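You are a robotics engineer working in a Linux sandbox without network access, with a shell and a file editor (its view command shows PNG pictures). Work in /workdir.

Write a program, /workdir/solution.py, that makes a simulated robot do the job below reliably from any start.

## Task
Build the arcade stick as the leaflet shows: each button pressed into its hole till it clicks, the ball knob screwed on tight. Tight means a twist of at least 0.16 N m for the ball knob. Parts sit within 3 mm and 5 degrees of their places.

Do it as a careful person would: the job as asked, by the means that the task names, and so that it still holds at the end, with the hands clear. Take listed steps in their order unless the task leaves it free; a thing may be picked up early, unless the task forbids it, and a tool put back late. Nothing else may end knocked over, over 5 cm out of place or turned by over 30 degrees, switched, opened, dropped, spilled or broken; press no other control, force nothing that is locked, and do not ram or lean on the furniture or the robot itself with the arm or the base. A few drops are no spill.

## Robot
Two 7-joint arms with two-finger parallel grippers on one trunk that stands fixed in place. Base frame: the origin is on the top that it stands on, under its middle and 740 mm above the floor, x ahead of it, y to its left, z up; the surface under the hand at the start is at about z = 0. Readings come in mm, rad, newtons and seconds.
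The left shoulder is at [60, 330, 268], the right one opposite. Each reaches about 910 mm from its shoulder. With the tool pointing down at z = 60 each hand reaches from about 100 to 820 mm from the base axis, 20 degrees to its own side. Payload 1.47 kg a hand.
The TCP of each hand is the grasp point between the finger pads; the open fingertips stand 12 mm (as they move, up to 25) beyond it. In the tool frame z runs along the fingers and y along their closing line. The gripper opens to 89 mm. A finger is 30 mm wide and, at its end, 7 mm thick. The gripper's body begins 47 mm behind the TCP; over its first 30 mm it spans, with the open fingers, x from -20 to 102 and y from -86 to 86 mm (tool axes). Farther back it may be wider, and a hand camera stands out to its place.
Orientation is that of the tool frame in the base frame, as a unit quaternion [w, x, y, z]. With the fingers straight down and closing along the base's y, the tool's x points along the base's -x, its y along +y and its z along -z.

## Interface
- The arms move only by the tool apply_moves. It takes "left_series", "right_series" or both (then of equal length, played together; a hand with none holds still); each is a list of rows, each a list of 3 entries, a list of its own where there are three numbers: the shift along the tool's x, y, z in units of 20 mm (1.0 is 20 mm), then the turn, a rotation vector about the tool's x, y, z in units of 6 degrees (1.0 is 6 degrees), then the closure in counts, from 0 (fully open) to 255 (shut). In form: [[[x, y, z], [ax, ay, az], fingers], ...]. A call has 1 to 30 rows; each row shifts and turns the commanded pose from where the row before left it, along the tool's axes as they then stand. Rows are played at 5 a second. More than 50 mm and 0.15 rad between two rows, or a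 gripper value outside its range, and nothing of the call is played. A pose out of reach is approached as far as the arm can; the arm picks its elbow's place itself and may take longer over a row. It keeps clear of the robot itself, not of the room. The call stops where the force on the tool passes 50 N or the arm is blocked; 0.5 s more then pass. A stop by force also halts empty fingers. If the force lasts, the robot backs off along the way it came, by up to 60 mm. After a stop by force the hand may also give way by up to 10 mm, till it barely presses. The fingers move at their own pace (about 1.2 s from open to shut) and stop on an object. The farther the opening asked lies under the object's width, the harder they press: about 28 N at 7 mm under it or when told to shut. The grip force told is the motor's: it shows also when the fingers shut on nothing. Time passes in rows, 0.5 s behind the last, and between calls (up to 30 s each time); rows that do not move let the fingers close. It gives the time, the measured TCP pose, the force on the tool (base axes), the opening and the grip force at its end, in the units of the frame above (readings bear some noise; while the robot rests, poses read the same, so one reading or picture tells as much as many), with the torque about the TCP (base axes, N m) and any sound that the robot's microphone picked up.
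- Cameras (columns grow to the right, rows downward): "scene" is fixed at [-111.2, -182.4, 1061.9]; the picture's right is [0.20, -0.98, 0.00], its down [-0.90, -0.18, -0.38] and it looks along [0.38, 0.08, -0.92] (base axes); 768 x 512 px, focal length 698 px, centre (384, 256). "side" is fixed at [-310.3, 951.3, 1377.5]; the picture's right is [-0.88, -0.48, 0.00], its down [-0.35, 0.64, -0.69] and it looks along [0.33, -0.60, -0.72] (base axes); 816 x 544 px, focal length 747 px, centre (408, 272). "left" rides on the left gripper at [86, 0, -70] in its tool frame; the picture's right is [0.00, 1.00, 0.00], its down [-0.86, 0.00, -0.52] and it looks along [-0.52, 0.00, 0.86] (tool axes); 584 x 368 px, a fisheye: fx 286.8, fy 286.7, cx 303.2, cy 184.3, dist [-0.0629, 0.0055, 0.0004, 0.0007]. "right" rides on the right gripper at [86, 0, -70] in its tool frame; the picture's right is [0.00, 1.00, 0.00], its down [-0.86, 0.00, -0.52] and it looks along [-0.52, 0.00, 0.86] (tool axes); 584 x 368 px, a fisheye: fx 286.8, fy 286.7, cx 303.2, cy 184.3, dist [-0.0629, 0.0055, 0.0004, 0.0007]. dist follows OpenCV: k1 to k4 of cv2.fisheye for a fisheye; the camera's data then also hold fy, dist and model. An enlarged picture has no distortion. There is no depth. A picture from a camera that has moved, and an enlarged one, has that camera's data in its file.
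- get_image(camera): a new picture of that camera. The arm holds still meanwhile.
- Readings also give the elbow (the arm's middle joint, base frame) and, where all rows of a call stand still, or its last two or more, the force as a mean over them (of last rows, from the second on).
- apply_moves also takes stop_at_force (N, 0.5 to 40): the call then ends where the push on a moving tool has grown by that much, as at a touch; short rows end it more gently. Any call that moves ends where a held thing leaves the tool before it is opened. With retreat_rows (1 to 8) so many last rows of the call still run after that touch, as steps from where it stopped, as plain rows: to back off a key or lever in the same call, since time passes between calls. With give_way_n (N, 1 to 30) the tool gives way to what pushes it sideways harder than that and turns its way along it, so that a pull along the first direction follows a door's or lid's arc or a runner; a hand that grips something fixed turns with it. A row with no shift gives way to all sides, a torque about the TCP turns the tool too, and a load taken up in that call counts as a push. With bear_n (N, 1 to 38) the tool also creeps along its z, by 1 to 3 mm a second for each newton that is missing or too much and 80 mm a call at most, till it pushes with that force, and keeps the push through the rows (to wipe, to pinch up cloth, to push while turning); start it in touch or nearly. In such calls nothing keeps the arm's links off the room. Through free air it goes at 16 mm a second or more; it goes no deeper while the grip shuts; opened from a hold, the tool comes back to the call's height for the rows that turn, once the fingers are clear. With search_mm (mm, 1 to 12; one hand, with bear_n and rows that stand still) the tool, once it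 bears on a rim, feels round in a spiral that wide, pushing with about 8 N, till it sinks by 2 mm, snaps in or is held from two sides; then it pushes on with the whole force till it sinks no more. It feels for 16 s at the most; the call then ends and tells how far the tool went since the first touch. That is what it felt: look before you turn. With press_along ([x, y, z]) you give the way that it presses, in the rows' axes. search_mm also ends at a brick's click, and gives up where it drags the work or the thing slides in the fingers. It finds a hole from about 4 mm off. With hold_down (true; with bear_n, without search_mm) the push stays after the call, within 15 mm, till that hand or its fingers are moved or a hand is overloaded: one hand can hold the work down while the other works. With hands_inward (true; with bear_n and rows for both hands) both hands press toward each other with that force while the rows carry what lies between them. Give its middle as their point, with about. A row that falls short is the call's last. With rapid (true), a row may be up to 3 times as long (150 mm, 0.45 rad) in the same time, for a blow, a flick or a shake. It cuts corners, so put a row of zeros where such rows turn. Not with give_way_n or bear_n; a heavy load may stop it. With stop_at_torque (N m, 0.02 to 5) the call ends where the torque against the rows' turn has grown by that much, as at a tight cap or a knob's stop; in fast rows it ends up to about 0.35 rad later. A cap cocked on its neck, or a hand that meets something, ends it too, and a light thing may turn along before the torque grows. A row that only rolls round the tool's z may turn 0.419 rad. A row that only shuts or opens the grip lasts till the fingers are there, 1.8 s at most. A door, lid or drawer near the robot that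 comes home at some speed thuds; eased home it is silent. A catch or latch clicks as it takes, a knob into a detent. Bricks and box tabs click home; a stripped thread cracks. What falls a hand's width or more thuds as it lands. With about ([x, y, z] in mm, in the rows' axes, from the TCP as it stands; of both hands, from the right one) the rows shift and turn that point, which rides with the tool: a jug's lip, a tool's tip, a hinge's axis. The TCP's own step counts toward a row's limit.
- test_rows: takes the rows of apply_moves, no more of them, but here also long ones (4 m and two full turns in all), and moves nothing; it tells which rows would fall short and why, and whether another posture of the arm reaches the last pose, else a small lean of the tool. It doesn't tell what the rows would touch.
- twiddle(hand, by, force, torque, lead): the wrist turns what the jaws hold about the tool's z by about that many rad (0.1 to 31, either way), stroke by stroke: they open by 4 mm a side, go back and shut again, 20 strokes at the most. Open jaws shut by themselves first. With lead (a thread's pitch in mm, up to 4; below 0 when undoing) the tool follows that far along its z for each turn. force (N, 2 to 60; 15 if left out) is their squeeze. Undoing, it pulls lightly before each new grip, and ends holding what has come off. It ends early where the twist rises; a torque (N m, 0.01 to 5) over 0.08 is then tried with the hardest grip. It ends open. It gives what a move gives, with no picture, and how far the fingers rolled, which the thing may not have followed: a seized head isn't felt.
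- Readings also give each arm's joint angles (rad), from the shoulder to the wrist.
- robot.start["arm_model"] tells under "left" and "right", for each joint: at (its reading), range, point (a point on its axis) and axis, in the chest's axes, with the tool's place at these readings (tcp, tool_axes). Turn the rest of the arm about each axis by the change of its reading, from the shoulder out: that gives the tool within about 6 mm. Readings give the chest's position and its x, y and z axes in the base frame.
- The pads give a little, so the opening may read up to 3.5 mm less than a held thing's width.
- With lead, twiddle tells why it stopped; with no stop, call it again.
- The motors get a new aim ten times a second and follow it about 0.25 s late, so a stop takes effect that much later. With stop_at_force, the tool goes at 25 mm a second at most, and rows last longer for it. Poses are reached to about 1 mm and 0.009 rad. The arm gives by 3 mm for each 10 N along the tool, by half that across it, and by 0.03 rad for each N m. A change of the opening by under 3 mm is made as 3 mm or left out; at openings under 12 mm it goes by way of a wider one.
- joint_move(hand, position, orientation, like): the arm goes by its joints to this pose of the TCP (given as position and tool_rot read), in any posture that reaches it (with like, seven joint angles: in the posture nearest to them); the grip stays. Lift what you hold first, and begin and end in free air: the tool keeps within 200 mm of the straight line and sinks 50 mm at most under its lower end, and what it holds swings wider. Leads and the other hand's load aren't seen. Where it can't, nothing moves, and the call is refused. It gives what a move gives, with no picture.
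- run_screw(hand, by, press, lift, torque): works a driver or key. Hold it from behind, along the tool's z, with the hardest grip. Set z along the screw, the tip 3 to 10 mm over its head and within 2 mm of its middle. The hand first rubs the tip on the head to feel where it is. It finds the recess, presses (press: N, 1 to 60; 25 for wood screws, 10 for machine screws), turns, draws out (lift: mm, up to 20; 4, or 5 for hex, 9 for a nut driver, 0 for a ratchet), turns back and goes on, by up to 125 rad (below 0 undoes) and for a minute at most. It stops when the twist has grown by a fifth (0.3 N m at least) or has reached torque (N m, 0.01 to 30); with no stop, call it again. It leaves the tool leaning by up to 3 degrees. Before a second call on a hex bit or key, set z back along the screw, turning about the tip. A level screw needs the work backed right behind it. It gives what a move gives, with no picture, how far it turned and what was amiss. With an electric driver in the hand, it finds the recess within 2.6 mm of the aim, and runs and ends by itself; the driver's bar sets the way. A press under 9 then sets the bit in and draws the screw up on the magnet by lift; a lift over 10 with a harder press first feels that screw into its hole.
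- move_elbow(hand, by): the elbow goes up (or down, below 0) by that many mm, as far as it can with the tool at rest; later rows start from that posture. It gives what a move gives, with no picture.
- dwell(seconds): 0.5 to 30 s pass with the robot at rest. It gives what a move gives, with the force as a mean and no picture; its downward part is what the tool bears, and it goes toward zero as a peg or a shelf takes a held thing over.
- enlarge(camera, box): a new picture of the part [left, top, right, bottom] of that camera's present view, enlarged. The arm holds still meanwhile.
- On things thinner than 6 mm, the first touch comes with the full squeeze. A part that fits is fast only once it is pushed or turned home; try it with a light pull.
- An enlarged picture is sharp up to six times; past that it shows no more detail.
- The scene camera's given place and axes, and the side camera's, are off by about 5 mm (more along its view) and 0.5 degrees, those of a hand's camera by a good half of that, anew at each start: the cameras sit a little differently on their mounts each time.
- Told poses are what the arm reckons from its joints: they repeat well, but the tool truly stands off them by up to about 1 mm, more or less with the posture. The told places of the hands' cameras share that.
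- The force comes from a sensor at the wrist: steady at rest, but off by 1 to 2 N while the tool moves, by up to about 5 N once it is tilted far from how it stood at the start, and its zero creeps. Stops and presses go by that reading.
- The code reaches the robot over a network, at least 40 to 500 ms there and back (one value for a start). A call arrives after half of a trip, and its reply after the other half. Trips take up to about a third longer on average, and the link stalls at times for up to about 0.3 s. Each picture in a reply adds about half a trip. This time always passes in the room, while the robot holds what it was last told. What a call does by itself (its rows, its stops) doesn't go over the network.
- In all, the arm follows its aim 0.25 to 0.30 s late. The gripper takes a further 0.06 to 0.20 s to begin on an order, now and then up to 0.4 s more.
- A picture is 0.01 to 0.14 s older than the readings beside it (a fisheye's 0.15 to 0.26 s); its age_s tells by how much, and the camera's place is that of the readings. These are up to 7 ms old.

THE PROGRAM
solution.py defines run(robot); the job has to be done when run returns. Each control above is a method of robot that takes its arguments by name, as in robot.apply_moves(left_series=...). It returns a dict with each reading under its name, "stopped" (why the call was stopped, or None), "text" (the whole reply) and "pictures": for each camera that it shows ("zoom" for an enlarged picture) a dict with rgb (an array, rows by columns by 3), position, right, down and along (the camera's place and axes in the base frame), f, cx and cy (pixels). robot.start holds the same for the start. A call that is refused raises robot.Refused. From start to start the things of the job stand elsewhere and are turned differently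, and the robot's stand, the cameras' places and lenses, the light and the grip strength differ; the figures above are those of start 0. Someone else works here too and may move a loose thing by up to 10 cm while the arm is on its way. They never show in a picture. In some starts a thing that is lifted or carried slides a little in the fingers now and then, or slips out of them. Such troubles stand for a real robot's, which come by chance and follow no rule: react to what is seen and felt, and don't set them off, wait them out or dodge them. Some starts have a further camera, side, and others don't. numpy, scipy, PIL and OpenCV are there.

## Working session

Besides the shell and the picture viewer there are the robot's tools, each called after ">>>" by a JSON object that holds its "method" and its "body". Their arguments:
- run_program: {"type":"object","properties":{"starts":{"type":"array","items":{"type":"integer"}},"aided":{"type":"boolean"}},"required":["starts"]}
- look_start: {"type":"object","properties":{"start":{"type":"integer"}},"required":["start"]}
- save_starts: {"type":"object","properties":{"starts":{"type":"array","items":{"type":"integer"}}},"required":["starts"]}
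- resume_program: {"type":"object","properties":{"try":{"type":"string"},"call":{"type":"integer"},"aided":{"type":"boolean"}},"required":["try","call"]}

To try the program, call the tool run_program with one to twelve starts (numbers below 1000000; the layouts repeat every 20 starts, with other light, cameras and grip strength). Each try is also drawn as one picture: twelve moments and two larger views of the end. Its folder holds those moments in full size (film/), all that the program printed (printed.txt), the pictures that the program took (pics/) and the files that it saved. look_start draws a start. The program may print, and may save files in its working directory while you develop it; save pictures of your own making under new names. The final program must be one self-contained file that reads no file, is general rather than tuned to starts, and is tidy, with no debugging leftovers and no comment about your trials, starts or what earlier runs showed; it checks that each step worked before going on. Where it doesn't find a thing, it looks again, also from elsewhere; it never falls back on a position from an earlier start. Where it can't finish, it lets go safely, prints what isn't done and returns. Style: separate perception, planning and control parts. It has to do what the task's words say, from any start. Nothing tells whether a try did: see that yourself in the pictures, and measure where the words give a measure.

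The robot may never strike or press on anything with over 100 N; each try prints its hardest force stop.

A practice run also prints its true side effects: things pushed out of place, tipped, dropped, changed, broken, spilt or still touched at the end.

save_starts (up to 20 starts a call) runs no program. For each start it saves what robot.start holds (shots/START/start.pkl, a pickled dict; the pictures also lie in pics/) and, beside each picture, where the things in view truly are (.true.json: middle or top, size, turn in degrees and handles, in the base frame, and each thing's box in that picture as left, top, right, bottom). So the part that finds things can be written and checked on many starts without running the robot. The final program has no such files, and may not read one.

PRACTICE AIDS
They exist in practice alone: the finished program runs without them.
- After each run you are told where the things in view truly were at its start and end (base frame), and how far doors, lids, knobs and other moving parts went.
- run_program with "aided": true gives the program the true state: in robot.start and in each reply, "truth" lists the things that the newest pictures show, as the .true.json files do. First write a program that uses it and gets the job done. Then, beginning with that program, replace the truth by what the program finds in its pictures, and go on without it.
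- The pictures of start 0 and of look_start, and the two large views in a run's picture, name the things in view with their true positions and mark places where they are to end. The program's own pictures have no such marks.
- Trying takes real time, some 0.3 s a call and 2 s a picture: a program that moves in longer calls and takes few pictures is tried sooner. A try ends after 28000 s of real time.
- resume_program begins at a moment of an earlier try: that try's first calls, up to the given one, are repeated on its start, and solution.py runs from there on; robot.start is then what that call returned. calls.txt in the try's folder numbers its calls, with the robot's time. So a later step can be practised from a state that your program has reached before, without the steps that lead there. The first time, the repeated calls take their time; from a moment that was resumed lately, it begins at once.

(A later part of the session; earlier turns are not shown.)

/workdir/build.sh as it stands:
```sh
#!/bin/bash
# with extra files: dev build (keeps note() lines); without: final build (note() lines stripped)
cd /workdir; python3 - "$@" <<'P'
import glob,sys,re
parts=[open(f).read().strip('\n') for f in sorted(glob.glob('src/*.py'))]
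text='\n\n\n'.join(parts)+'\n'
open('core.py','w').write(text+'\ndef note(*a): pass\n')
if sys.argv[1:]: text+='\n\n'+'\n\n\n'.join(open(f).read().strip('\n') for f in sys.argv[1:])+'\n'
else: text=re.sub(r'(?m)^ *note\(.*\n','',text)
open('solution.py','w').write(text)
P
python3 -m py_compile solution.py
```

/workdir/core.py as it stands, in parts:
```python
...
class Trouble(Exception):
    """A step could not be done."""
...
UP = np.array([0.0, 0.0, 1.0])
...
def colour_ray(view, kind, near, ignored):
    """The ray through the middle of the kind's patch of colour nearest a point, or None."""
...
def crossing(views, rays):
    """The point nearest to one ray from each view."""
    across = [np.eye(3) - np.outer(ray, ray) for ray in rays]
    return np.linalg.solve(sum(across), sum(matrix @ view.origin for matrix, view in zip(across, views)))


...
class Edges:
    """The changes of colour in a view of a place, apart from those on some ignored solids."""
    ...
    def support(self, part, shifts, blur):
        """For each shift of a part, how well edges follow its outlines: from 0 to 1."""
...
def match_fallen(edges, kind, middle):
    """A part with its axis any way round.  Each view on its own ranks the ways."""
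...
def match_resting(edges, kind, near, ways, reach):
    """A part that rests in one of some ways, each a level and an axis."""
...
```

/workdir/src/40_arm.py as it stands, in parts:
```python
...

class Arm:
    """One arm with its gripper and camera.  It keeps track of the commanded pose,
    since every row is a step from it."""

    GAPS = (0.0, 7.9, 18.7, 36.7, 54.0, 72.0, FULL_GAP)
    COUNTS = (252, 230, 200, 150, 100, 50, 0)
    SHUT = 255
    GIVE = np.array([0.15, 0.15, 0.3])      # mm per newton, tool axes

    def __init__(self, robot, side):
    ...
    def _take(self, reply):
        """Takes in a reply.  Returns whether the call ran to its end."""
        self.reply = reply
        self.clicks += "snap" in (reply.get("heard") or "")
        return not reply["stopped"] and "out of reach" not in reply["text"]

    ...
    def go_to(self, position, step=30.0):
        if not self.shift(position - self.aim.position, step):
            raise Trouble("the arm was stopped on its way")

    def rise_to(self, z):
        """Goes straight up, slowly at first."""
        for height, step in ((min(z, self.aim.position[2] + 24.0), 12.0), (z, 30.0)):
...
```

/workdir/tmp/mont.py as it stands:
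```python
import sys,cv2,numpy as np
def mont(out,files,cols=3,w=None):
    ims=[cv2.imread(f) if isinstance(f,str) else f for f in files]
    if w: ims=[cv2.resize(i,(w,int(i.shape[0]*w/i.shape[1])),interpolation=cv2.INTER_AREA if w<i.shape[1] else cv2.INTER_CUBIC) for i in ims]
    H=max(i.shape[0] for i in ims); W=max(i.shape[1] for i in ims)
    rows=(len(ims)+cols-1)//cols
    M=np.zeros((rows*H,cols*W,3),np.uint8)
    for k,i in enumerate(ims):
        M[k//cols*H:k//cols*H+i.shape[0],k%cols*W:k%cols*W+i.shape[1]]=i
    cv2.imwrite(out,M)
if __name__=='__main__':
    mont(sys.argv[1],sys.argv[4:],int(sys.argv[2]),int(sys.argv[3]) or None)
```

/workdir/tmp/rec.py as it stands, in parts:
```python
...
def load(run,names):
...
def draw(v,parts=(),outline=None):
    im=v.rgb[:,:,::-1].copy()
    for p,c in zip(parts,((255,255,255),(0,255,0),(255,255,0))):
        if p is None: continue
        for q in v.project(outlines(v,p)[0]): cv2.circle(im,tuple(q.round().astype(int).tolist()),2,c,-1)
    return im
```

```bash
cd /workdir; cp -r src tmp/src_ctx4a; cat runs/019_start10/log.txt | cut -c1-170; for s in 13 17 2; do echo == $s; grep -E "TROUBLE|STOP|HEARD|SHORT|LEAN|ELBOW|REFUSED|FELT|put down|CASE|on place|twisted" runs/019_start$s/log.txt | cut -c1-170; done
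```

```text
#15 17s calib left (-0.78,-2.8,3.14,0.0,-0.0,0.0) Case([280.98,59.91],-0.16) 0.08
#28 34s calib right (-2.19,0.84,-1.52,-0.0,-0.0,0.0) Case([280.82,59.32],0.06) 0.05
#34 40s match red button 0.59 red button@[270.62,-160.62,4.0]ax[0.0,0.0,1.0]
#36 42s grasp [270.62,-160.62,45.6] -90.0 0.0 20.0 -0.0
#43 53s gripped 33.3 [0.38,0.92,0.5] [1.38,0.21,0.71]
#47 58s refined [0.31,0.12,0.0]
#48 58s in hand 0.64 0.64 [0.7,-0.45,-0.0]
#54 68s lowered [-0.01,-1.09,46.8] [0.9,0.05,-0.43]
#55 69s slid True 43.2 [0.41,-0.12,0.02]
#63 78s on place red button 0.65 [-0.25,0.2,1.2]
#72 92s pressed 1 [-4.58,-9.53,20.91] 0.32
#74 94s DONE red button
#81 102s match red button 0.61 red button@[213.37,279.34,4.0]ax[0.0,0.0,1.0]
#83 106s grasp [216.6,278.47,48.19] 165.0 12.0 20.0 15.94
#88 114s gripped 33.3 [-0.2,-0.37,0.21] [0.14,0.1,-0.08]
#92 120s refined [-0.23,0.58,0.0]
#93 120s in hand 0.6 0.6 [0.25,0.25,-0.5]
#99 129s lowered [-0.0,0.32,46.8] [0.08,0.29,0.56]
#100 130s slid True 43.7 [0.14,0.15,-0.07]
#108 138s on place red button 0.63 [-0.7,0.95,-0.4]
#117 152s pressed 1 [-5.89,6.92,21.02] 0.02
#119 154s DONE red button
#126 163s match yellow button 0.58 yellow button@[271.65,341.19,4.0]ax[0.0,0.0,1.0]
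#128 166s grasp [272.21,340.22,46.59] 120.0 4.0 20.0 5.51
#135 176s gripped 33.3 [-0.21,0.38,0.51] [0.2,0.24,0.21]
#139 181s refined [-0.25,-0.44,0.0]
#140 181s in hand 0.6 0.59 [-0.2,-0.25,0.4]
#146 189s lowered [0.05,0.07,47.2] [-0.28,1.81,1.92]
#147 191s slid True 44.2 [1.29,0.37,-0.08]
#155 198s on place yellow button 0.55 [-0.3,2.4,-1.4]
#164 212s pressed 1 [-4.67,7.0,20.4] 0.02
#166 215s DONE yellow button
#174 224s match yellow button 0.65 yellow button@[239.46,-316.85,0.0]ax[0.0,0.0,1.0]
#176 228s grasp [241.82,-314.48,48.19] -135.0 12.0 20.0 16.9
#180 235s gripped 33.3 [-0.02,0.08,1.21] [0.09,-0.39,0.18]
#184 241s refined [0.47,-0.41,0.0]
#185 241s in hand 0.66 0.66 [0.5,-0.7,-0.05]
#188 246s lowered [0.45,-0.09,47.11] [-0.05,-1.23,0.73]
#189 248s slid True 38.11 [0.28,-0.61,-0.39]
#197 256s on place yellow button 0.62 [0.25,-0.95,0.05]
#206 270s pressed 1 [-5.13,-8.4,19.55] 0.52
#208 273s DONE yellow button
#215 281s match green button 0.52 green button@[315.03,-325.32,0.0]ax[0.0,0.0,1.0]
#217 283s grasp [315.03,-325.32,41.6] -90.0 0.0 0.0 -0.0
#220 288s gripped 32.7 [0.47,-0.18,0.2] [-0.27,-0.36,-0.25]
#224 293s refined [0.1,-0.26,0.0]
#225 293s in hand 0.63 0.63 [-0.05,-0.7,0.3]
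#231 302s lowered [0.19,-0.28,46.1] [-0.11,-0.45,-0.38]
#232 303s slid True 44.1 [-0.35,-0.73,-0.44]
#240 312s on place green button 0.64 [-0.05,1.4,2.8]
#245 322s pressed 1 [-5.17,-8.85,21.64] 0.52
#247 325s DONE green button
#255 334s match green button 0.53 green button@[213.86,339.3,1.95]ax[-0.09,0.13,0.99]
#257 344s grasp [215.53,340.38,48.8] 150.0 16.0 20.0 20.97
#260 349s gripped 33.3 [0.17,-0.18,0.3] [0.12,0.29,0.44]
#264 355s refined [-0.21,1.46,0.0]
#265 355s in hand 0.37 0.47 [-0.4,0.2,-2.6]
#268 361s lowered [-0.01,0.06,46.23] [0.15,-0.58,0.58]
#269 362s slid True 45.53 [0.05,-0.88,1.06]
#277 371s on place green button 0.51 [0.0,0.7,-0.8]
#286 385s pressed 1 [-6.65,6.96,20.76] 0.02
#288 388s DONE green button
#295 397s match blue button 0.55 blue button@[270.52,278.78,4.0]ax[0.0,0.0,1.0]
#297 399s grasp [270.52,277.66,46.59] 90.0 4.0 20.0 4.51
#304 410s gripped 33.3 [0.38,-0.56,0.11] [0.83,0.01,0.52]
#308 415s refined [-0.29,-0.28,0.0]
#309 415s in hand 0.66 0.65 [-0.7,0.45,-0.0]
#312 421s lowered [0.22,-0.71,45.9] [0.08,0.25,-0.11]
#313 422s slid True 43.6 [0.19,0.26,-0.05]
#321 431s on place blue button 0.62 [-1.15,0.0,-0.15]
#329 444s pressed 1 [-3.9,8.1,20.41] 0.12
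#331 446s DONE blue button
#338 456s   ELBOW (-132.9,-469.0,446.9) (209.4,-221.5,144.7)
#339 456s match blue button 0.61 blue button@[211.34,-223.68,4.0]ax[0.0,0.0,1.0]
#341 459s grasp [212.46,-221.74,47.45] -120.0 8.0 20.0 10.0
#348 469s gripped 33.3 [-0.56,0.34,0.35] [0.04,-0.46,-0.11]
#352 474s refined [0.79,-0.16,0.0]
#353 474s in hand 0.6 0.63 [1.4,-0.7,0.0]
#359 483s lowered [-0.53,-0.91,47.5] [0.3,-0.9,-0.2]
#360 484s slid True 44.3 [1.0,-3.01,0.91]
#368 492s on place blue button 0.6 [-0.25,-0.5,1.65]
#377 506s pressed 1 [-5.62,-7.81,20.64] 0.32
#379 508s DONE blue button
#396 530s match shaft sleeve 0.72 shaft sleeve@[333.61,345.06,20.0]ax[0.0,0.0,1.0]
#398 532s grasp [333.61,345.06,56.65] 90.0 0.0 20.0 0.0
#405 542s gripped 12.9 [0.19,-0.16,-0.15] [0.29,0.33,0.28]
#409 546s refined [-1.12,-0.37,0.0]
#410 546s in hand 0.79 0.78 [-0.2,0.5,-0.3]
#416 554s lowered [-0.04,0.41,82.8] [0.05,0.35,-0.04]
#417 558s slid True 53.4 [2.05,-1.61,0.93]
#425 566s on place shaft sleeve 0.58 [-1.15,0.7,-2.8]
#425 566s DONE shaft sleeve
#431 574s match dust washer 0.6 dust washer@[332.64,282.55,28.0]ax[0.0,0.0,1.0]
#433 576s grasp [332.64,282.55,47.78] 90.0 0.0 20.0 0.0
#440 587s gripped 36.0 [0.56,-0.05,-0.38] [0.08,0.36,0.23]
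#444 591s refined [0.16,0.38,0.0]
#445 591s in hand 0.76 0.76 [0.5,0.7,-0.5]
#451 600s lowered [0.2,0.12,73.4] [0.15,0.49,0.03]
#452 602s slid True 58.1 [0.03,0.49,0.12]
#460 610s on place dust washer 0.78 [-0.95,0.0,-0.65]
#460 610s DONE dust washer
#475 628s match ball knob 0.55 ball knob@[334.24,-191.44,20.0]ax[0.0,0.0,1.0]
#477 630s grasp [334.24,-191.44,48.05] -90.0 0.0 20.0 0.0
#480 636s gripped 34.6 [-0.34,-0.16,-0.45] [-0.26,-0.48,0.35]
#484 641s refined [0.58,-1.42,0.0]
#485 641s in hand 0.74 0.75 [0.0,-0.45,0.0]
#491 650s lowered [0.42,0.21,86.4] [0.0,-0.7,0.4]
#495 819s twisted True the twist at the wrist rose to the torque asked for
#502 828s on place ball knob 0.63 [-2.15,0.2,-1.4]
#502 828s DONE ball knob
== 13
#63 88s on place red button 0.66 [0.0,0.2,0.95]
#110 154s on place red button 0.71 [0.95,0.45,0.55]
#157 221s on place yellow button 0.64 [0.25,0.45,1.05]
#202 289s on place yellow button 0.67 [-0.25,0.0,1.25]
#248 355s on place green button 0.67 [-0.25,-0.25,0.25]
#296 426s on place green button 0.62 [0.7,-0.25,0.1]
#340 489s on place blue button 0.66 [-0.45,0.7,-0.15]
#388 557s on place blue button 0.65 [0.0,0.25,1.25]
#439 632s on place shaft sleeve 0.65 [0.0,0.25,-2.1]
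#474 681s on place dust washer 0.75 [0.0,0.25,-0.6]
#510 906s twisted True the twist at the wrist rose to the torque asked for
#517 914s on place ball knob 0.73 [-0.2,0.5,0.35]
== 17
#62 88s on place red button 0.62 [-0.45,-0.45,-0.35]
#103 146s on place red button 0.66 [-0.2,-0.5,0.55]
#146 206s on place yellow button 0.68 [-0.45,-0.7,1.95]
#164 234s   ELBOW (-62.2,-456.9,508.0) (218.4,-161.0,144.8)
#166 237s   ELBOW (-61.1,-459.1,508.0) (214.5,-158.4,144.4)
#194 272s on place yellow button 0.68 [0.0,-0.25,0.05]
#241 338s on place green button 0.63 [-0.25,0.45,1.7]
#285 401s on place green button 0.59 [1.15,0.95,-0.35]
#328 461s on place blue button 0.65 [0.0,0.0,0.3]
#376 528s on place blue button 0.64 [0.25,0.25,1.5]
#433 607s on place shaft sleeve 0.67 [0.0,0.0,-1.6]
#461 644s on place dust washer 0.79 [0.25,-0.25,-0.4]
#500 874s twisted True the twist at the wrist rose to the torque asked for
#507 881s on place ball knob 0.68 [-0.95,-0.95,-2.55]
== 2
#62 92s on place red button 0.67 [0.0,0.25,0.8]
#108 163s on place red button 0.69 [0.25,0.0,1.25]
#151 232s on place yellow button 0.7 [0.0,-0.25,0.55]
#169 263s   ELBOW (-119.0,-463.8,465.1) (217.6,-212.5,144.9)
#171 267s   ELBOW (-78.0,-465.0,494.8) (214.6,-206.7,144.7)
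#199 308s on place yellow button 0.68 [0.0,0.0,0.55]
#246 383s on place green button 0.67 [0.0,0.0,0.3]
#289 453s on place green button 0.62 [0.0,-0.7,0.3]
#332 522s on place blue button 0.67 [0.5,-0.25,1.05]
#376 592s on place blue button 0.68 [-0.25,-1.2,0.25]
#426 671s on place shaft sleeve 0.67 [0.25,-0.7,-2.05]
#461 724s on place dust washer 0.71 [-0.7,-0.5,0.35]
#496 964s twisted True the twist at the wrist rose to the torque asked for
#503 972s on place ball knob 0.75 [0.45,0.45,0.05]
```

View /workdir/runs/019_start10/film.png

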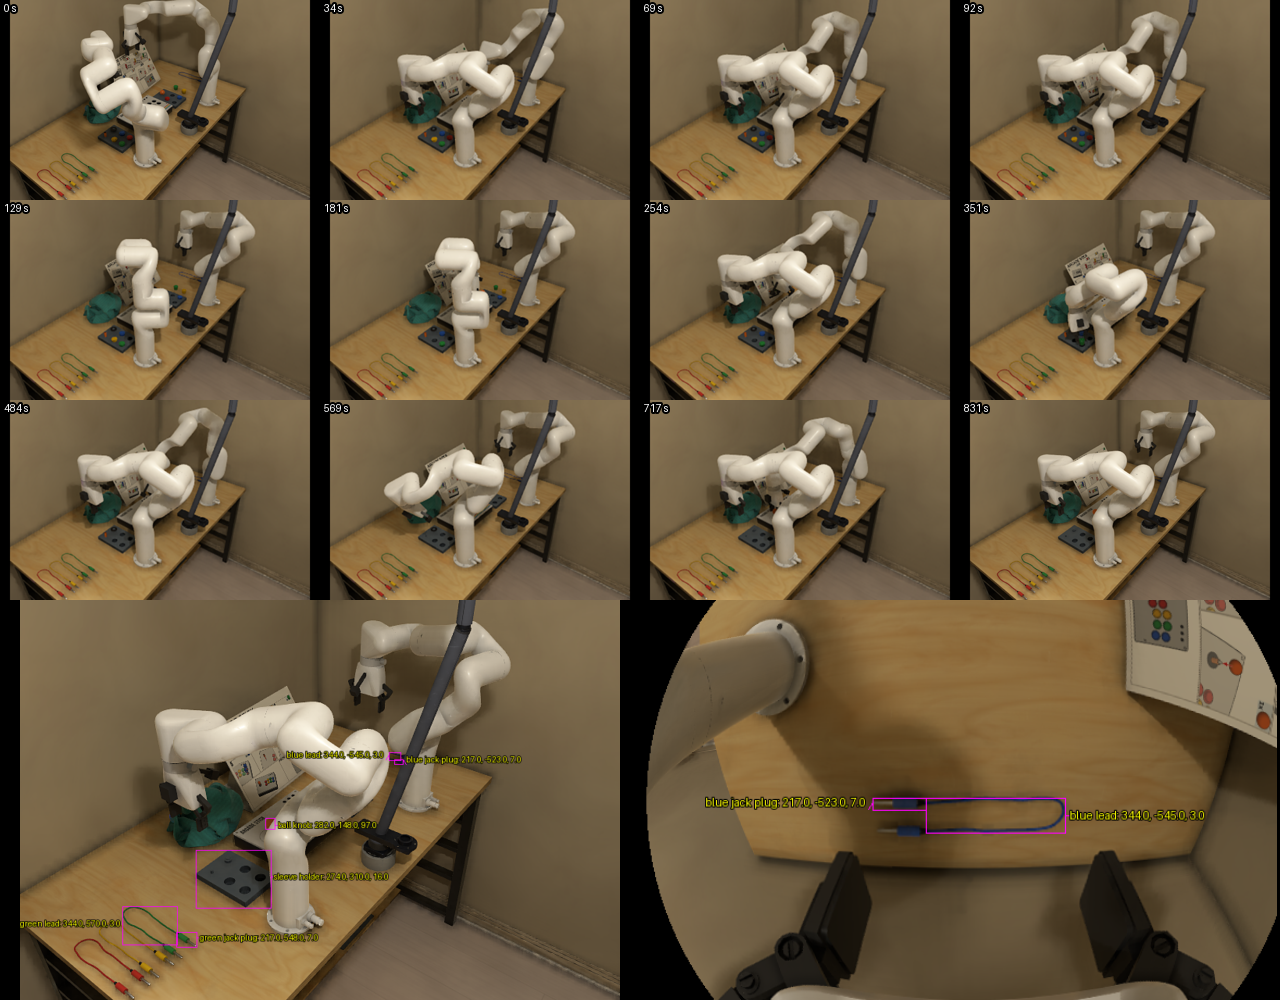

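```bash
cd /workdir; cat tmp/v11.py; cat > tmp/v13.py <<'E'
from rec import *
import core
np.set_printoptions(precision=2,suppress=True,linewidth=150)
for r in load('019_start10',['locate_part']):
    if r['n']==255:
        views,kind,near,known=r['args']
        rays=[colour_ray(v,kind,near,[]) for v in views]; middle=crossing(views,rays); print(near,middle,[v.origin for v in views])
        edges=[Edges(v,middle) for v in views]
        for l in kind.levels:
            m=match_resting(edges,kind,middle,[(l,UP)],13.0); print(l,m.support,m.part.foot,[e.support(m.part,np.zeros((1,3)),0.2) for e in edges])
        m=match_resting(edges,kind,middle,[(4.0,UP)],13.0)
        f=match_fallen(edges,kind,middle); print(f.support,f.part.foot,f.part.axis)
        cv2.imwrite('tmp/m1.png',np.hstack([draw(v,[m.part,f.part]) for v in views]))
E
python3 tmp/v13.py
```

```text
from rec import *
import time,core
if os.environ.get("NOFALL"): core.match_fallen=lambda *a:Match(None,0)
res={}; ims=[]
for run in runs(*sys.argv[1:]):
    for r in load(run,['locate_part']):
        views,kind,near,known=r['args']
        key=kind.name.split()[0] if 'button' in kind.name else kind.name
        T=[t for t in r['truth']['T'] if key in t[0] and 'holder' not in t[0] and 'plug' not in t[0]]
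        T=min(T,key=lambda t:np.linalg.norm(np.array(t[1])-near),default=('none',[0,0,0],0))
        t=time.time()
        m=match_washer(views,near) if kind is WASHER else match_coloured(views,kind,near,known); p,s=m.part,m.support
        t=time.time()-t
        d=p.middle-T[1] if p else np.zeros(3)
        tilt=p.tilt if p else -1
        if p is None or np.linalg.norm(d)>2.4 or s<.5 or abs(tilt-T[2])>5 or T[2]>5:
            print(r['run'],r['n'],kind.name,near.round(),'true',T[1],T[2],'err',d.round(1),'tilt',round(tilt),round(s,2),round(t,1))
            ims+=[draw(v,[p]) for v in views]
        else: res.setdefault(kind.name+str(round(p.foot[2]/4)*4),[]).append((*d,s,t))
for k,v in sorted(res.items()):
    v=np.array(v); print(k,len(v),'mean',v.mean(axis=0).round(2),'sd',v.std(axis=0).round(2),'min score',v[:,3].min().round(2))
if ims: mont('/workdir/tmp/m1.png',ims[:24],6,300)
[216.03 336.97  26.  ] [211.85 343.22  22.36] [array([301.66, 249.82, 210.96]), array([216.89, 250.12, 211.07])]
0.0 0.4624376893043518 [212.1  342.47   0.  ] [array([0.39], dtype=float32), array([0.43], dtype=float32)]
20.0 0.2555847764015198 [214.2  332.97  20.  ] [array([0.17], dtype=float32), array([0.34], dtype=float32)]
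52.0 0.10383622348308563 [221.4  354.17  52.  ] [array([0.08], dtype=float32), array([0.1], dtype=float32)]
4.0 0.46940457820892334 [212.85 341.52   4.  ] [array([0.36], dtype=float32), array([0.39], dtype=float32)]
29.2 0.18212978541851044 [215.6  329.42  29.2 ] [array([0.08], dtype=float32), array([0.24], dtype=float32)]
0.5334770679473877 [213.86 339.3    1.95] [-0.09  0.13  0.99]
```

View /workdir/tmp/m1.png

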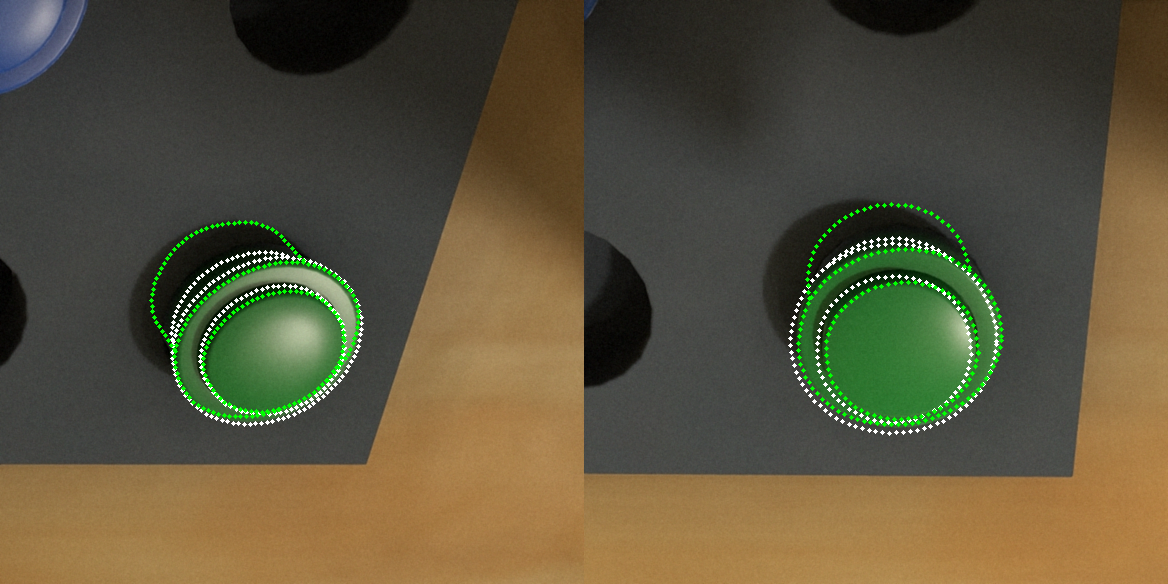

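```bash
cd /workdir; cat > tmp/v13.py <<'E'
from rec import *
for r in pickle.load(open('runs/019_start10/rec.pkl','rb')):
    T=[t for t in r['truth']['T'] if ('green' in t[0] and t[1][1]>200) or 'sleeve holder' in t[0]]
    if r['f'] in('locate_part','spot_parts','locate_held') and T and (r['f']!='spot_parts' or r['args'][1][1]=='ball knob'): print(r['n'],r['f'],T)
E
python3 tmp/v13.py; sed -n 80,92p runs/019_start10/calls.txt | cut -c1-200
```

```text
30 spot_parts [('green arcade button', [215.0, 341.0, 20.0], 0, -90.0), ('sleeve holder', [277.0, 310.0, 16.0], 0, -90.0)]
34 locate_part [('green arcade button', [215.0, 341.0, 20.0], 0, -90.0), ('sleeve holder', [277.0, 310.0, 16.0], 0, -90.0)]
48 locate_held [('green arcade button', [215.0, 341.0, 20.0], 0, -90.0), ('sleeve holder', [277.0, 310.0, 16.0], 0, -90.0)]
77 spot_parts [('green arcade button', [215.0, 341.0, 20.0], 0, -90.0), ('sleeve holder', [277.0, 310.0, 16.0], 0, -90.0)]
81 locate_part [('green arcade button', [215.0, 341.0, 20.0], 0, -90.0), ('sleeve holder', [277.0, 310.0, 16.0], 0, -90.0)]
93 locate_held [('green arcade button', [215.0, 341.0, 20.0], 0, -90.0), ('sleeve holder', [277.0, 310.0, 16.0], 0, -90.0)]
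122 spot_parts [('green arcade button', [215.0, 341.0, 20.0], 0, -90.0), ('sleeve holder', [277.0, 310.0, 16.0], 0, -90.0)]
126 locate_part [('green arcade button', [215.0, 341.0, 20.0], 0, -90.0), ('sleeve holder', [277.0, 310.0, 16.0], 0, -90.0)]
140 locate_held [('green arcade button', [214.0, 341.0, 20.0], 0, -90.0)]
170 spot_parts [('green arcade button', [214.0, 341.0, 20.0], 0, -90.0), ('sleeve holder', [276.0, 310.0, 16.0], 0, -90.0)]
174 locate_part [('green arcade button', [214.0, 341.0, 20.0], 0, -90.0), ('sleeve holder', [276.0, 310.0, 16.0], 0, -90.0)]
185 locate_held [('green arcade button', [214.0, 341.0, 20.0], 0, -90.0), ('sleeve holder', [276.0, 310.0, 16.0], 0, -90.0)]
211 spot_parts [('green arcade button', [214.0, 341.0, 20.0], 0, -90.0), ('sleeve holder', [276.0, 310.0, 16.0], 0, -90.0)]
215 locate_part [('green arcade button', [214.0, 341.0, 20.0], 0, -90.0), ('sleeve holder', [276.0, 310.0, 16.0], 0, -90.0)]
225 locate_held [('green arcade button', [214.0, 341.0, 20.0], 0, -90.0), ('sleeve holder', [276.0, 310.0, 16.0], 0, -90.0)]
251 spot_parts [('green arcade button', [214.0, 341.0, 20.0], 0, -90.0), ('sleeve holder', [276.0, 310.0, 16.0], 0, -90.0)]
255 locate_part [('green arcade button', [214.0, 341.0, 20.0], 0, -90.0), ('sleeve holder', [276.0, 310.0, 16.0], 0, -90.0)]
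291 spot_parts [('sleeve holder', [276.0, 310.0, 16.0], 0, -90.0)]
295 locate_part [('sleeve holder', [276.0, 310.0, 16.0], 0, -90.0)]
335 spot_parts [('sleeve holder', [275.0, 310.0, 16.0], 0, -90.0)]
339 locate_part [('sleeve holder', [275.0, 310.0, 16.0], 0, -90.0)]
353 locate_held [('sleeve holder', [275.0, 310.0, 16.0], 0, -90.0)]
382 spot_parts [('sleeve holder', [275.0, 310.0, 16.0], 0, -90.0)]
384 spot_parts [('sleeve holder', [275.0, 310.0, 16.0], 0, -90.0)]
386 spot_parts [('sleeve holder', [275.0, 310.0, 16.0], 0, -90.0)]
388 spot_parts [('sleeve holder', [275.0, 310.0, 16.0], 0, -90.0)]
392 spot_parts [('sleeve holder', [275.0, 310.0, 16.0], 0, -90.0)]
396 locate_part [('sleeve holder', [275.0, 310.0, 16.0], 0, -90.0)]
410 locate_held [('sleeve holder', [274.0, 310.0, 16.0], 0, -90.0)]
427 spot_parts [('sleeve holder', [274.0, 310.0, 16.0], 0, -90.0)]
431 locate_part [('sleeve holder', [274.0, 310.0, 16.0], 0, -90.0)]
445 locate_held [('sleeve holder', [274.0, 310.0, 16.0], 0, -90.0)]
462 spot_parts [('sleeve holder', [274.0, 310.0, 16.0], 0, -90.0)]
464 spot_parts [('sleeve holder', [274.0, 310.0, 16.0], 0, -90.0)]
468 spot_parts [('sleeve holder', [274.0, 310.0, 16.0], 0, -90.0)]
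471 spot_parts [('sleeve holder', [274.0, 310.0, 16.0], 0, -90.0)]
475 locate_part [('sleeve holder', [274.0, 310.0, 16.0], 0, -90.0)]
485 locate_held [('sleeve holder', [274.0, 310.0, 16.0], 0, -90.0)]
80 102.2 s joint_move
81 102.3 s enlarge
82 106.3 s joint_move
83 106.4 s test_rows
84 108.0 s apply_moves
85 109.1 s apply_moves
86 110.3 s apply_moves
87 112.7 s apply_moves
88 114.1 s apply_moves
89 115.5 s apply_moves
90 117.1 s apply_moves
91 119.6 s joint_move
92 119.6 s enlarge
```

```bash
cd /workdir; python3 - <<'E'
p='src/40_arm.py'; s=open(p).read()
s=s.replace("""            raise Trouble("the arm was stopped on its way")
        self.aim = goal
""","""            raise Trouble("the arm was stopped on its way")
        self.aim = goal
        self._take(self.robot.dwell(seconds=SETTLING))
""")
s=s.replace("""class Arm:
""","""SETTLING = 0.5              # seconds till the arm rests and the camera shows it


class Arm:
""")
open(p,'w').write(s)
E
./build.sh tmp/dev.py; cat runs/019_start10/pics/081_*.json 2>/dev/null | head -c 600; ls runs/019_start10/pics | head -5
```

```text
000_left.json
000_left.png
000_right.json
000_right.png
000_scene.json
```

>>> {"method": "run_program", "body": {"starts": [10,11,19], "aided": true}}

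```text
start 10: the program ran to its end; ended at 940 s after 601 calls; force stops 0; side effects: none; picture: runs/020_start10/film.png
truly, at the start (base frame, mm): shaft sleeve middle [337.0, 346.0, 33.0], turned -90.0 degrees; dust washer middle [337.0, 282.0, 29.0], turned -90.0 degrees; green arcade button middle [215.0, 341.0, 20.0], turned -90.0 degrees; red arcade button middle [215.0, 279.0, 20.0], turned -90.0 degrees; yellow arcade button middle [273.0, 341.0, 20.0], turned -90.0 degrees; blue arcade button middle [273.0, 279.0, 20.0], turned -90.0 degrees; yellow arcade button middle [241.0, -316.0, 16.0], turned 165.0 degrees; blue arcade button middle [215.0, -221.0, 20.0], turned -90.0 degrees; red arcade button middle [273.0, -159.0, 20.0], turned -90.0 degrees; green arcade button middle [315.0, -324.0, 16.0], turned -28.0 degrees; ball knob middle [337.0, -190.0, 37.0], turned -90.0 degrees; arcade stick leaflet middle [566.0, -155.0, 133.0], turned -85.0 degrees; teal t-shirt middle [530.0, 184.0, 46.0], its own corners (two of the hem, then the upper outer ends) [[629.0, 141.0, 2.0], [597.0, 160.0, 2.0], [627.0, 223.0, 31.0], [626.0, 210.0, 4.0]], the middle of its top edge [472.0, 205.0, 79.0], 13% lying open; sleeve holder middle [277.0, 310.0, 16.0], turned -90.0 degrees; arcade stick case middle [282.0, 60.0, 45.0], turned -90.0 degrees; ball holder middle [277.0, -190.0, 14.0], turned -90.0 degrees
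truly, at the end (base frame, mm): shaft sleeve middle [281.0, 148.0, 65.0], turned -84.0 degrees; dust washer middle [281.0, 148.0, 53.0], turned -90.0 degrees; green arcade button middle [311.0, -16.0, 44.0], turned -145.0 degrees; red arcade button middle [297.0, 60.0, 44.0], turned -166.0 degrees; yellow arcade button middle [272.0, 23.0, 44.0], turned -135.0 degrees; blue arcade button middle [265.0, -55.0, 44.0], turned -90.0 degrees; yellow arcade button middle [311.0, 23.0, 44.0], turned -102.0 degrees; blue arcade button middle [304.0, -55.0, 44.0], turned -76.0 degrees; red arcade button middle [258.0, 60.0, 44.0], turned -90.0 degrees; green arcade button middle [272.0, -16.0, 44.0], turned -26.0 degrees; ball knob middle [282.0, 148.0, 97.0], turned -88.0 degrees; sleeve holder middle [276.0, 310.0, 16.0], turned -90.0 degrees; blue jack plug middle [217.0, -523.0, 7.0], turned 94.0 degrees; blue lead middle [344.0, -545.0, 3.0]; green jack plug middle [217.0, 548.0, 7.0], turned -101.0 degrees; green lead middle [344.0, 570.0, 3.0]
The arcade stick is built.

start 11: the program ran to its end; ended at 1103 s after 612 calls; force stops 0; side effects: none; picture: runs/020_start11/film.png
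truly, at the start (base frame, mm): shaft sleeve middle [344.0, 329.0, 33.0], turned -94.0 degrees; dust washer middle [340.0, 265.0, 29.0], turned -94.0 degrees; green arcade button middle [222.0, 332.0, 20.0], turned -94.0 degrees; red arcade button middle [218.0, 270.0, 20.0], turned -94.0 degrees; yellow arcade button middle [280.0, 328.0, 20.0], turned -94.0 degrees; blue arcade button middle [280.0, 397.0, 16.0], turned -135.0 degrees; yellow arcade button middle [215.0, -159.0, 20.0], turned -90.0 degrees; blue arcade button middle [215.0, -221.0, 20.0], turned -90.0 degrees; red arcade button middle [273.0, -159.0, 20.0], turned -90.0 degrees; green arcade button middle [258.0, -311.0, 16.0], turned 41.0 degrees; ball knob middle [337.0, -190.0, 37.0], turned -90.0 degrees; arcade stick leaflet middle [551.0, -156.0, 133.0], turned -79.0 degrees; arcade stick case middle [282.0, 60.0, 45.0], turned -90.0 degrees; sleeve holder middle [282.0, 297.0, 16.0], turned -94.0 degrees; teal t-shirt middle [530.0, 184.0, 46.0], its own corners (two of the hem, then the upper outer ends) [[629.0, 141.0, 2.0], [597.0, 160.0, 2.0], [627.0, 223.0, 31.0], [626.0, 210.0, 4.0]], the middle of its top edge [472.0, 205.0, 79.0], 13% lying open; ball holder middle [277.0, -190.0, 14.0], turned -90.0 degrees
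truly, at the end (base frame, mm): shaft sleeve middle [282.0, 148.0, 65.0], turned -89.0 degrees; dust washer middle [283.0, 148.0, 53.0], turned -90.0 degrees; green arcade button middle [311.0, -16.0, 44.0], turned -169.0 degrees; red arcade button middle [297.0, 60.0, 44.0], turned -138.0 degrees; yellow arcade button middle [272.0, 23.0, 44.0], turned -107.0 degrees; blue arcade button middle [265.0, -55.0, 44.0], turned -135.0 degrees; yellow arcade button middle [311.0, 23.0, 44.0], turned -90.0 degrees; blue arcade button middle [304.0, -55.0, 44.0], turned -76.0 degrees; red arcade button middle [258.0, 60.0, 44.0], turned -90.0 degrees; green arcade button middle [272.0, -16.0, 44.0], turned 70.0 degrees; ball knob middle [282.0, 148.0, 97.0], turned 78.0 degrees; sleeve holder middle [282.0, 297.0, 16.0], turned -94.0 degrees; blue jack plug middle [217.0, -523.0, 7.0], turned 94.0 degrees; blue lead middle [344.0, -545.0, 3.0]; green jack plug middle [217.0, 548.0, 7.0], turned -101.0 degrees; green lead middle [344.0, 570.0, 3.0]
The arcade stick is built.

start 19: the program ran to its end; ended at 963 s after 614 calls; force stops 0; side effects: none; picture: runs/020_start19/film.png
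truly, at the start (base frame, mm): shaft sleeve middle [337.0, 296.0, 33.0], turned -90.0 degrees; dust washer middle [337.0, 232.0, 29.0], turned -90.0 degrees; green arcade button middle [215.0, 291.0, 20.0], turned -90.0 degrees; red arcade button middle [215.0, 229.0, 20.0], turned -90.0 degrees; yellow arcade button middle [272.0, 342.0, 16.0], turned -3.0 degrees; blue arcade button middle [273.0, 229.0, 20.0], turned -90.0 degrees; yellow arcade button middle [215.0, -209.0, 20.0], turned -90.0 degrees; blue arcade button middle [247.0, -366.0, 16.0], turned 48.0 degrees; red arcade button middle [273.0, -209.0, 20.0], turned -90.0 degrees; green arcade button middle [273.0, -271.0, 20.0], turned -90.0 degrees; ball knob middle [337.0, -240.0, 37.0], turned -90.0 degrees; arcade stick leaflet middle [532.0, -261.0, 133.0], turned -96.0 degrees; sleeve holder middle [277.0, 260.0, 16.0], turned -90.0 degrees; arcade stick case middle [282.0, 10.0, 45.0], turned -90.0 degrees; teal t-shirt middle [530.0, 134.0, 46.0], its own corners (two of the hem, then the upper outer ends) [[629.0, 91.0, 2.0], [597.0, 110.0, 2.0], [627.0, 173.0, 31.0], [626.0, 160.0, 4.0]], the middle of its top edge [472.0, 155.0, 79.0], 13% lying open; ball holder middle [277.0, -240.0, 14.0], turned -90.0 degrees
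truly, at the end (base frame, mm): shaft sleeve middle [282.0, 98.0, 65.0], turned -90.0 degrees; dust washer middle [281.0, 98.0, 53.0], turned -90.0 degrees; green arcade button middle [311.0, -66.0, 44.0], turned -118.0 degrees; red arcade button middle [297.0, 10.0, 44.0], turned -118.0 degrees; yellow arcade button middle [272.0, -27.0, 44.0], turned -29.0 degrees; blue arcade button middle [265.0, -105.0, 44.0], turned -92.0 degrees; yellow arcade button middle [311.0, -27.0, 44.0], turned -90.0 degrees; blue arcade button middle [304.0, -105.0, 44.0], turned 108.0 degrees; red arcade button middle [258.0, 10.0, 44.0], turned -89.0 degrees; green arcade button middle [272.0, -66.0, 44.0], turned -90.0 degrees; ball knob middle [282.0, 98.0, 97.0], turned -88.0 degrees; green jack plug middle [217.0, 498.0, 7.0], turned -101.0 degrees; green lead middle [344.0, 520.0, 3.0]; sleeve holder middle [276.0, 260.0, 16.0], turned -90.0 degrees; ball holder middle [275.0, -240.0, 14.0], turned -90.0 degrees; blue jack plug middle [217.0, -573.0, 7.0], turned 94.0 degrees
The arcade stick is built.
```

```bash
cd /workdir; grep -E "calib|match|refined|on place|in hand" runs/020_start10/log.txt | cut -c1-110; for s in 11 19; do echo == $s; grep -E "calib|TROUBLE|STOP|HEARD|SHORT|LEAN|ELBOW|REFUSED|FELT|put down|CASE|in hand|twisted" runs/020_start$s/log.txt | cut -c1-170; done
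```

```text
#23 25s calib left (-0.09,-3.47,2.89,0.0,-0.01,0.0) Case([280.73,59.75],-0.09) 0.05
#43 49s calib right (-2.06,0.51,-1.66,-0.0,0.0,0.0) Case([281.13,59.35],0.07) 0.05
#52 59s match red button 0.63 red button@[272.12,-159.95,4.0]ax[0.0,0.0,1.0]
#67 78s refined [0.18,0.3,0.0]
#68 78s in hand 0.64 0.64 [0.5,-0.7,-0.05]
#81 93s on place red button 0.63 [0.25,-0.25,1.0]
#99 116s match red button 0.61 red button@[214.11,278.7,4.0]ax[0.0,0.0,1.0]
#111 134s refined [-0.47,0.11,0.0]
#112 134s in hand 0.63 0.63 [-0.0,0.45,0.0]
#129 154s on place red button 0.66 [-0.45,-0.45,1.45]
#146 177s match yellow button 0.67 yellow button@[271.98,340.36,4.0]ax[0.0,0.0,1.0]
#159 196s refined [-0.11,0.04,0.0]
#160 196s in hand 0.6 0.6 [-0.5,0.95,0.5]
#177 217s on place yellow button 0.67 [0.0,-0.45,1.45]
#196 242s match yellow button 0.63 yellow button@[240.04,-316.34,0.0]ax[0.0,0.0,1.0]
#207 259s refined [0.93,-0.05,0.0]
#208 259s in hand 0.67 0.67 [-0.25,-0.25,0.5]
#225 280s on place yellow button 0.68 [0.25,-0.7,0.05]
#246 308s match green button 0.62 green button@[314.29,-324.65,0.0]ax[0.0,0.0,1.0]
#258 324s refined [-0.17,-0.27,0.0]
#259 324s in hand 0.65 0.65 [0.75,-0.45,-0.3]
#273 343s on place green button 0.64 [-0.25,-0.05,0.7]
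#296 374s match green button 0.58 green button@[213.58,340.85,4.0]ax[0.0,0.0,1.0]
#311 396s refined [-0.56,0.09,0.0]
#312 396s in hand 0.64 0.61 [0.05,0.7,0.4]
#329 418s on place green button 0.6 [0.0,-0.95,1.95]
#350 447s match blue button 0.55 blue button@[271.46,278.7,4.0]ax[0.0,0.0,1.0]
#365 468s refined [-0.14,0.15,0.0]
#366 468s in hand 0.64 0.64 [-0.25,0.7,-0.0]
#383 490s on place blue button 0.65 [0.5,-0.05,1.3]
#405 520s match blue button 0.63 blue button@[213.81,-222.14,4.0]ax[0.0,0.0,1.0]
#420 540s refined [0.64,-0.24,0.0]
#421 540s in hand 0.65 0.63 [0.2,-0.45,0.05]
#438 563s on place blue button 0.66 [0.25,0.25,1.25]
#470 605s match shaft sleeve 0.72 shaft sleeve@[335.14,345.4,20.0]ax[0.0,0.0,1.0]
#485 624s refined [-0.97,0.2,0.0]
#486 624s in hand 0.78 0.79 [1.2,0.7,-1.2]
#499 641s on place shaft sleeve 0.68 [-0.25,-0.45,-0.4]
#508 653s match dust washer 0.61 dust washer@[334.61,282.0,28.0]ax[0.0,0.0,1.0]
#523 672s refined [0.1,-0.04,0.0]
#524 672s in hand 0.82 0.82 [0.5,0.7,-0.25]
#541 693s on place dust washer 0.81 [-0.45,-0.7,0.3]
#564 719s match ball knob 0.78 ball knob@[335.23,-190.24,20.0]ax[0.0,0.0,1.0]
#579 739s refined [0.25,-0.82,0.0]
#580 739s in hand 0.74 0.74 [-0.95,-0.45,-0.25]
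#599 935s on place ball knob 0.68 [0.0,0.5,0.1]
== 11
#23 32s calib left (2.71,0.98,1.93,0.0,0.0,0.0) Case([282.51,59.87],-0.04) 0.05
#43 62s calib right (0.19,0.52,2.01,0.0,0.0,0.0) Case([282.94,60.34],0.03) 0.06
#68 97s in hand 0.64 0.63 [-0.0,0.2,-0.45]
#122 178s in hand 0.64 0.65 [-0.95,-0.7,0.5]
#172 253s in hand 0.65 0.65 [0.2,-0.7,-0.2]
#210 312s   ELBOW (-62.9,-458.1,507.0) (218.9,-163.2,144.6)
#211 313s   ELBOW (-62.9,-458.9,506.1) (218.8,-163.0,144.9)
#224 330s in hand 0.66 0.67 [-0.2,0.25,0.2]
#275 408s in hand 0.69 0.69 [0.25,0.7,-0.25]
#329 492s in hand 0.68 0.69 [-0.9,-0.45,-0.05]
#381 571s in hand 0.66 0.66 [-0.45,-0.7,0.2]
#419 630s   ELBOW (-130.1,-464.8,453.8) (215.2,-221.0,144.9)
#435 652s in hand 0.65 0.65 [-0.75,0.45,0.3]
#499 746s in hand 0.8 0.8 [-0.75,-0.45,1.0]
#541 811s in hand 0.78 0.79 [0.3,-0.7,-1.0]
#594 887s in hand 0.77 0.77 [0.05,0.45,-1.2]
#601 1087s twisted True the twist at the wrist rose to the torque asked for
== 19
#23 28s calib left (-0.92,1.33,3.13,-0.0,-0.01,-0.0) Case([281.61,10.38],-0.01) 0.05
#43 53s calib right (-0.04,0.2,-7.83,0.01,0.0,-0.0) Case([281.52,10.26],0.08) 0.06
#68 83s in hand 0.66 0.65 [0.0,-0.45,0.7]
#123 155s in hand 0.67 0.67 [-0.95,0.45,0.25]
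#174 223s in hand 0.65 0.65 [0.25,0.25,-0.7]
#212 275s   ELBOW (-117.9,-463.1,466.0) (218.1,-212.6,145.0)
#215 279s   ELBOW (-78.1,-464.1,495.1) (214.1,-207.3,145.0)
#226 292s in hand 0.69 0.69 [-0.25,-0.45,0.5]
#280 364s in hand 0.65 0.65 [0.05,-0.45,0.4]
#336 438s in hand 0.65 0.63 [-1.35,0.45,1.1]
#382 499s in hand 0.65 0.65 [0.0,0.25,-0.45]
#434 569s in hand 0.62 0.62 [-0.2,-0.45,0.65]
#499 652s in hand 0.85 0.84 [0.05,0.0,-0.3]
#537 701s in hand 0.8 0.8 [0.25,0.25,-0.95]
#593 770s in hand 0.78 0.78 [-0.2,-0.45,-0.05]
#603 948s twisted True the twist at the wrist rose to the torque asked for
```

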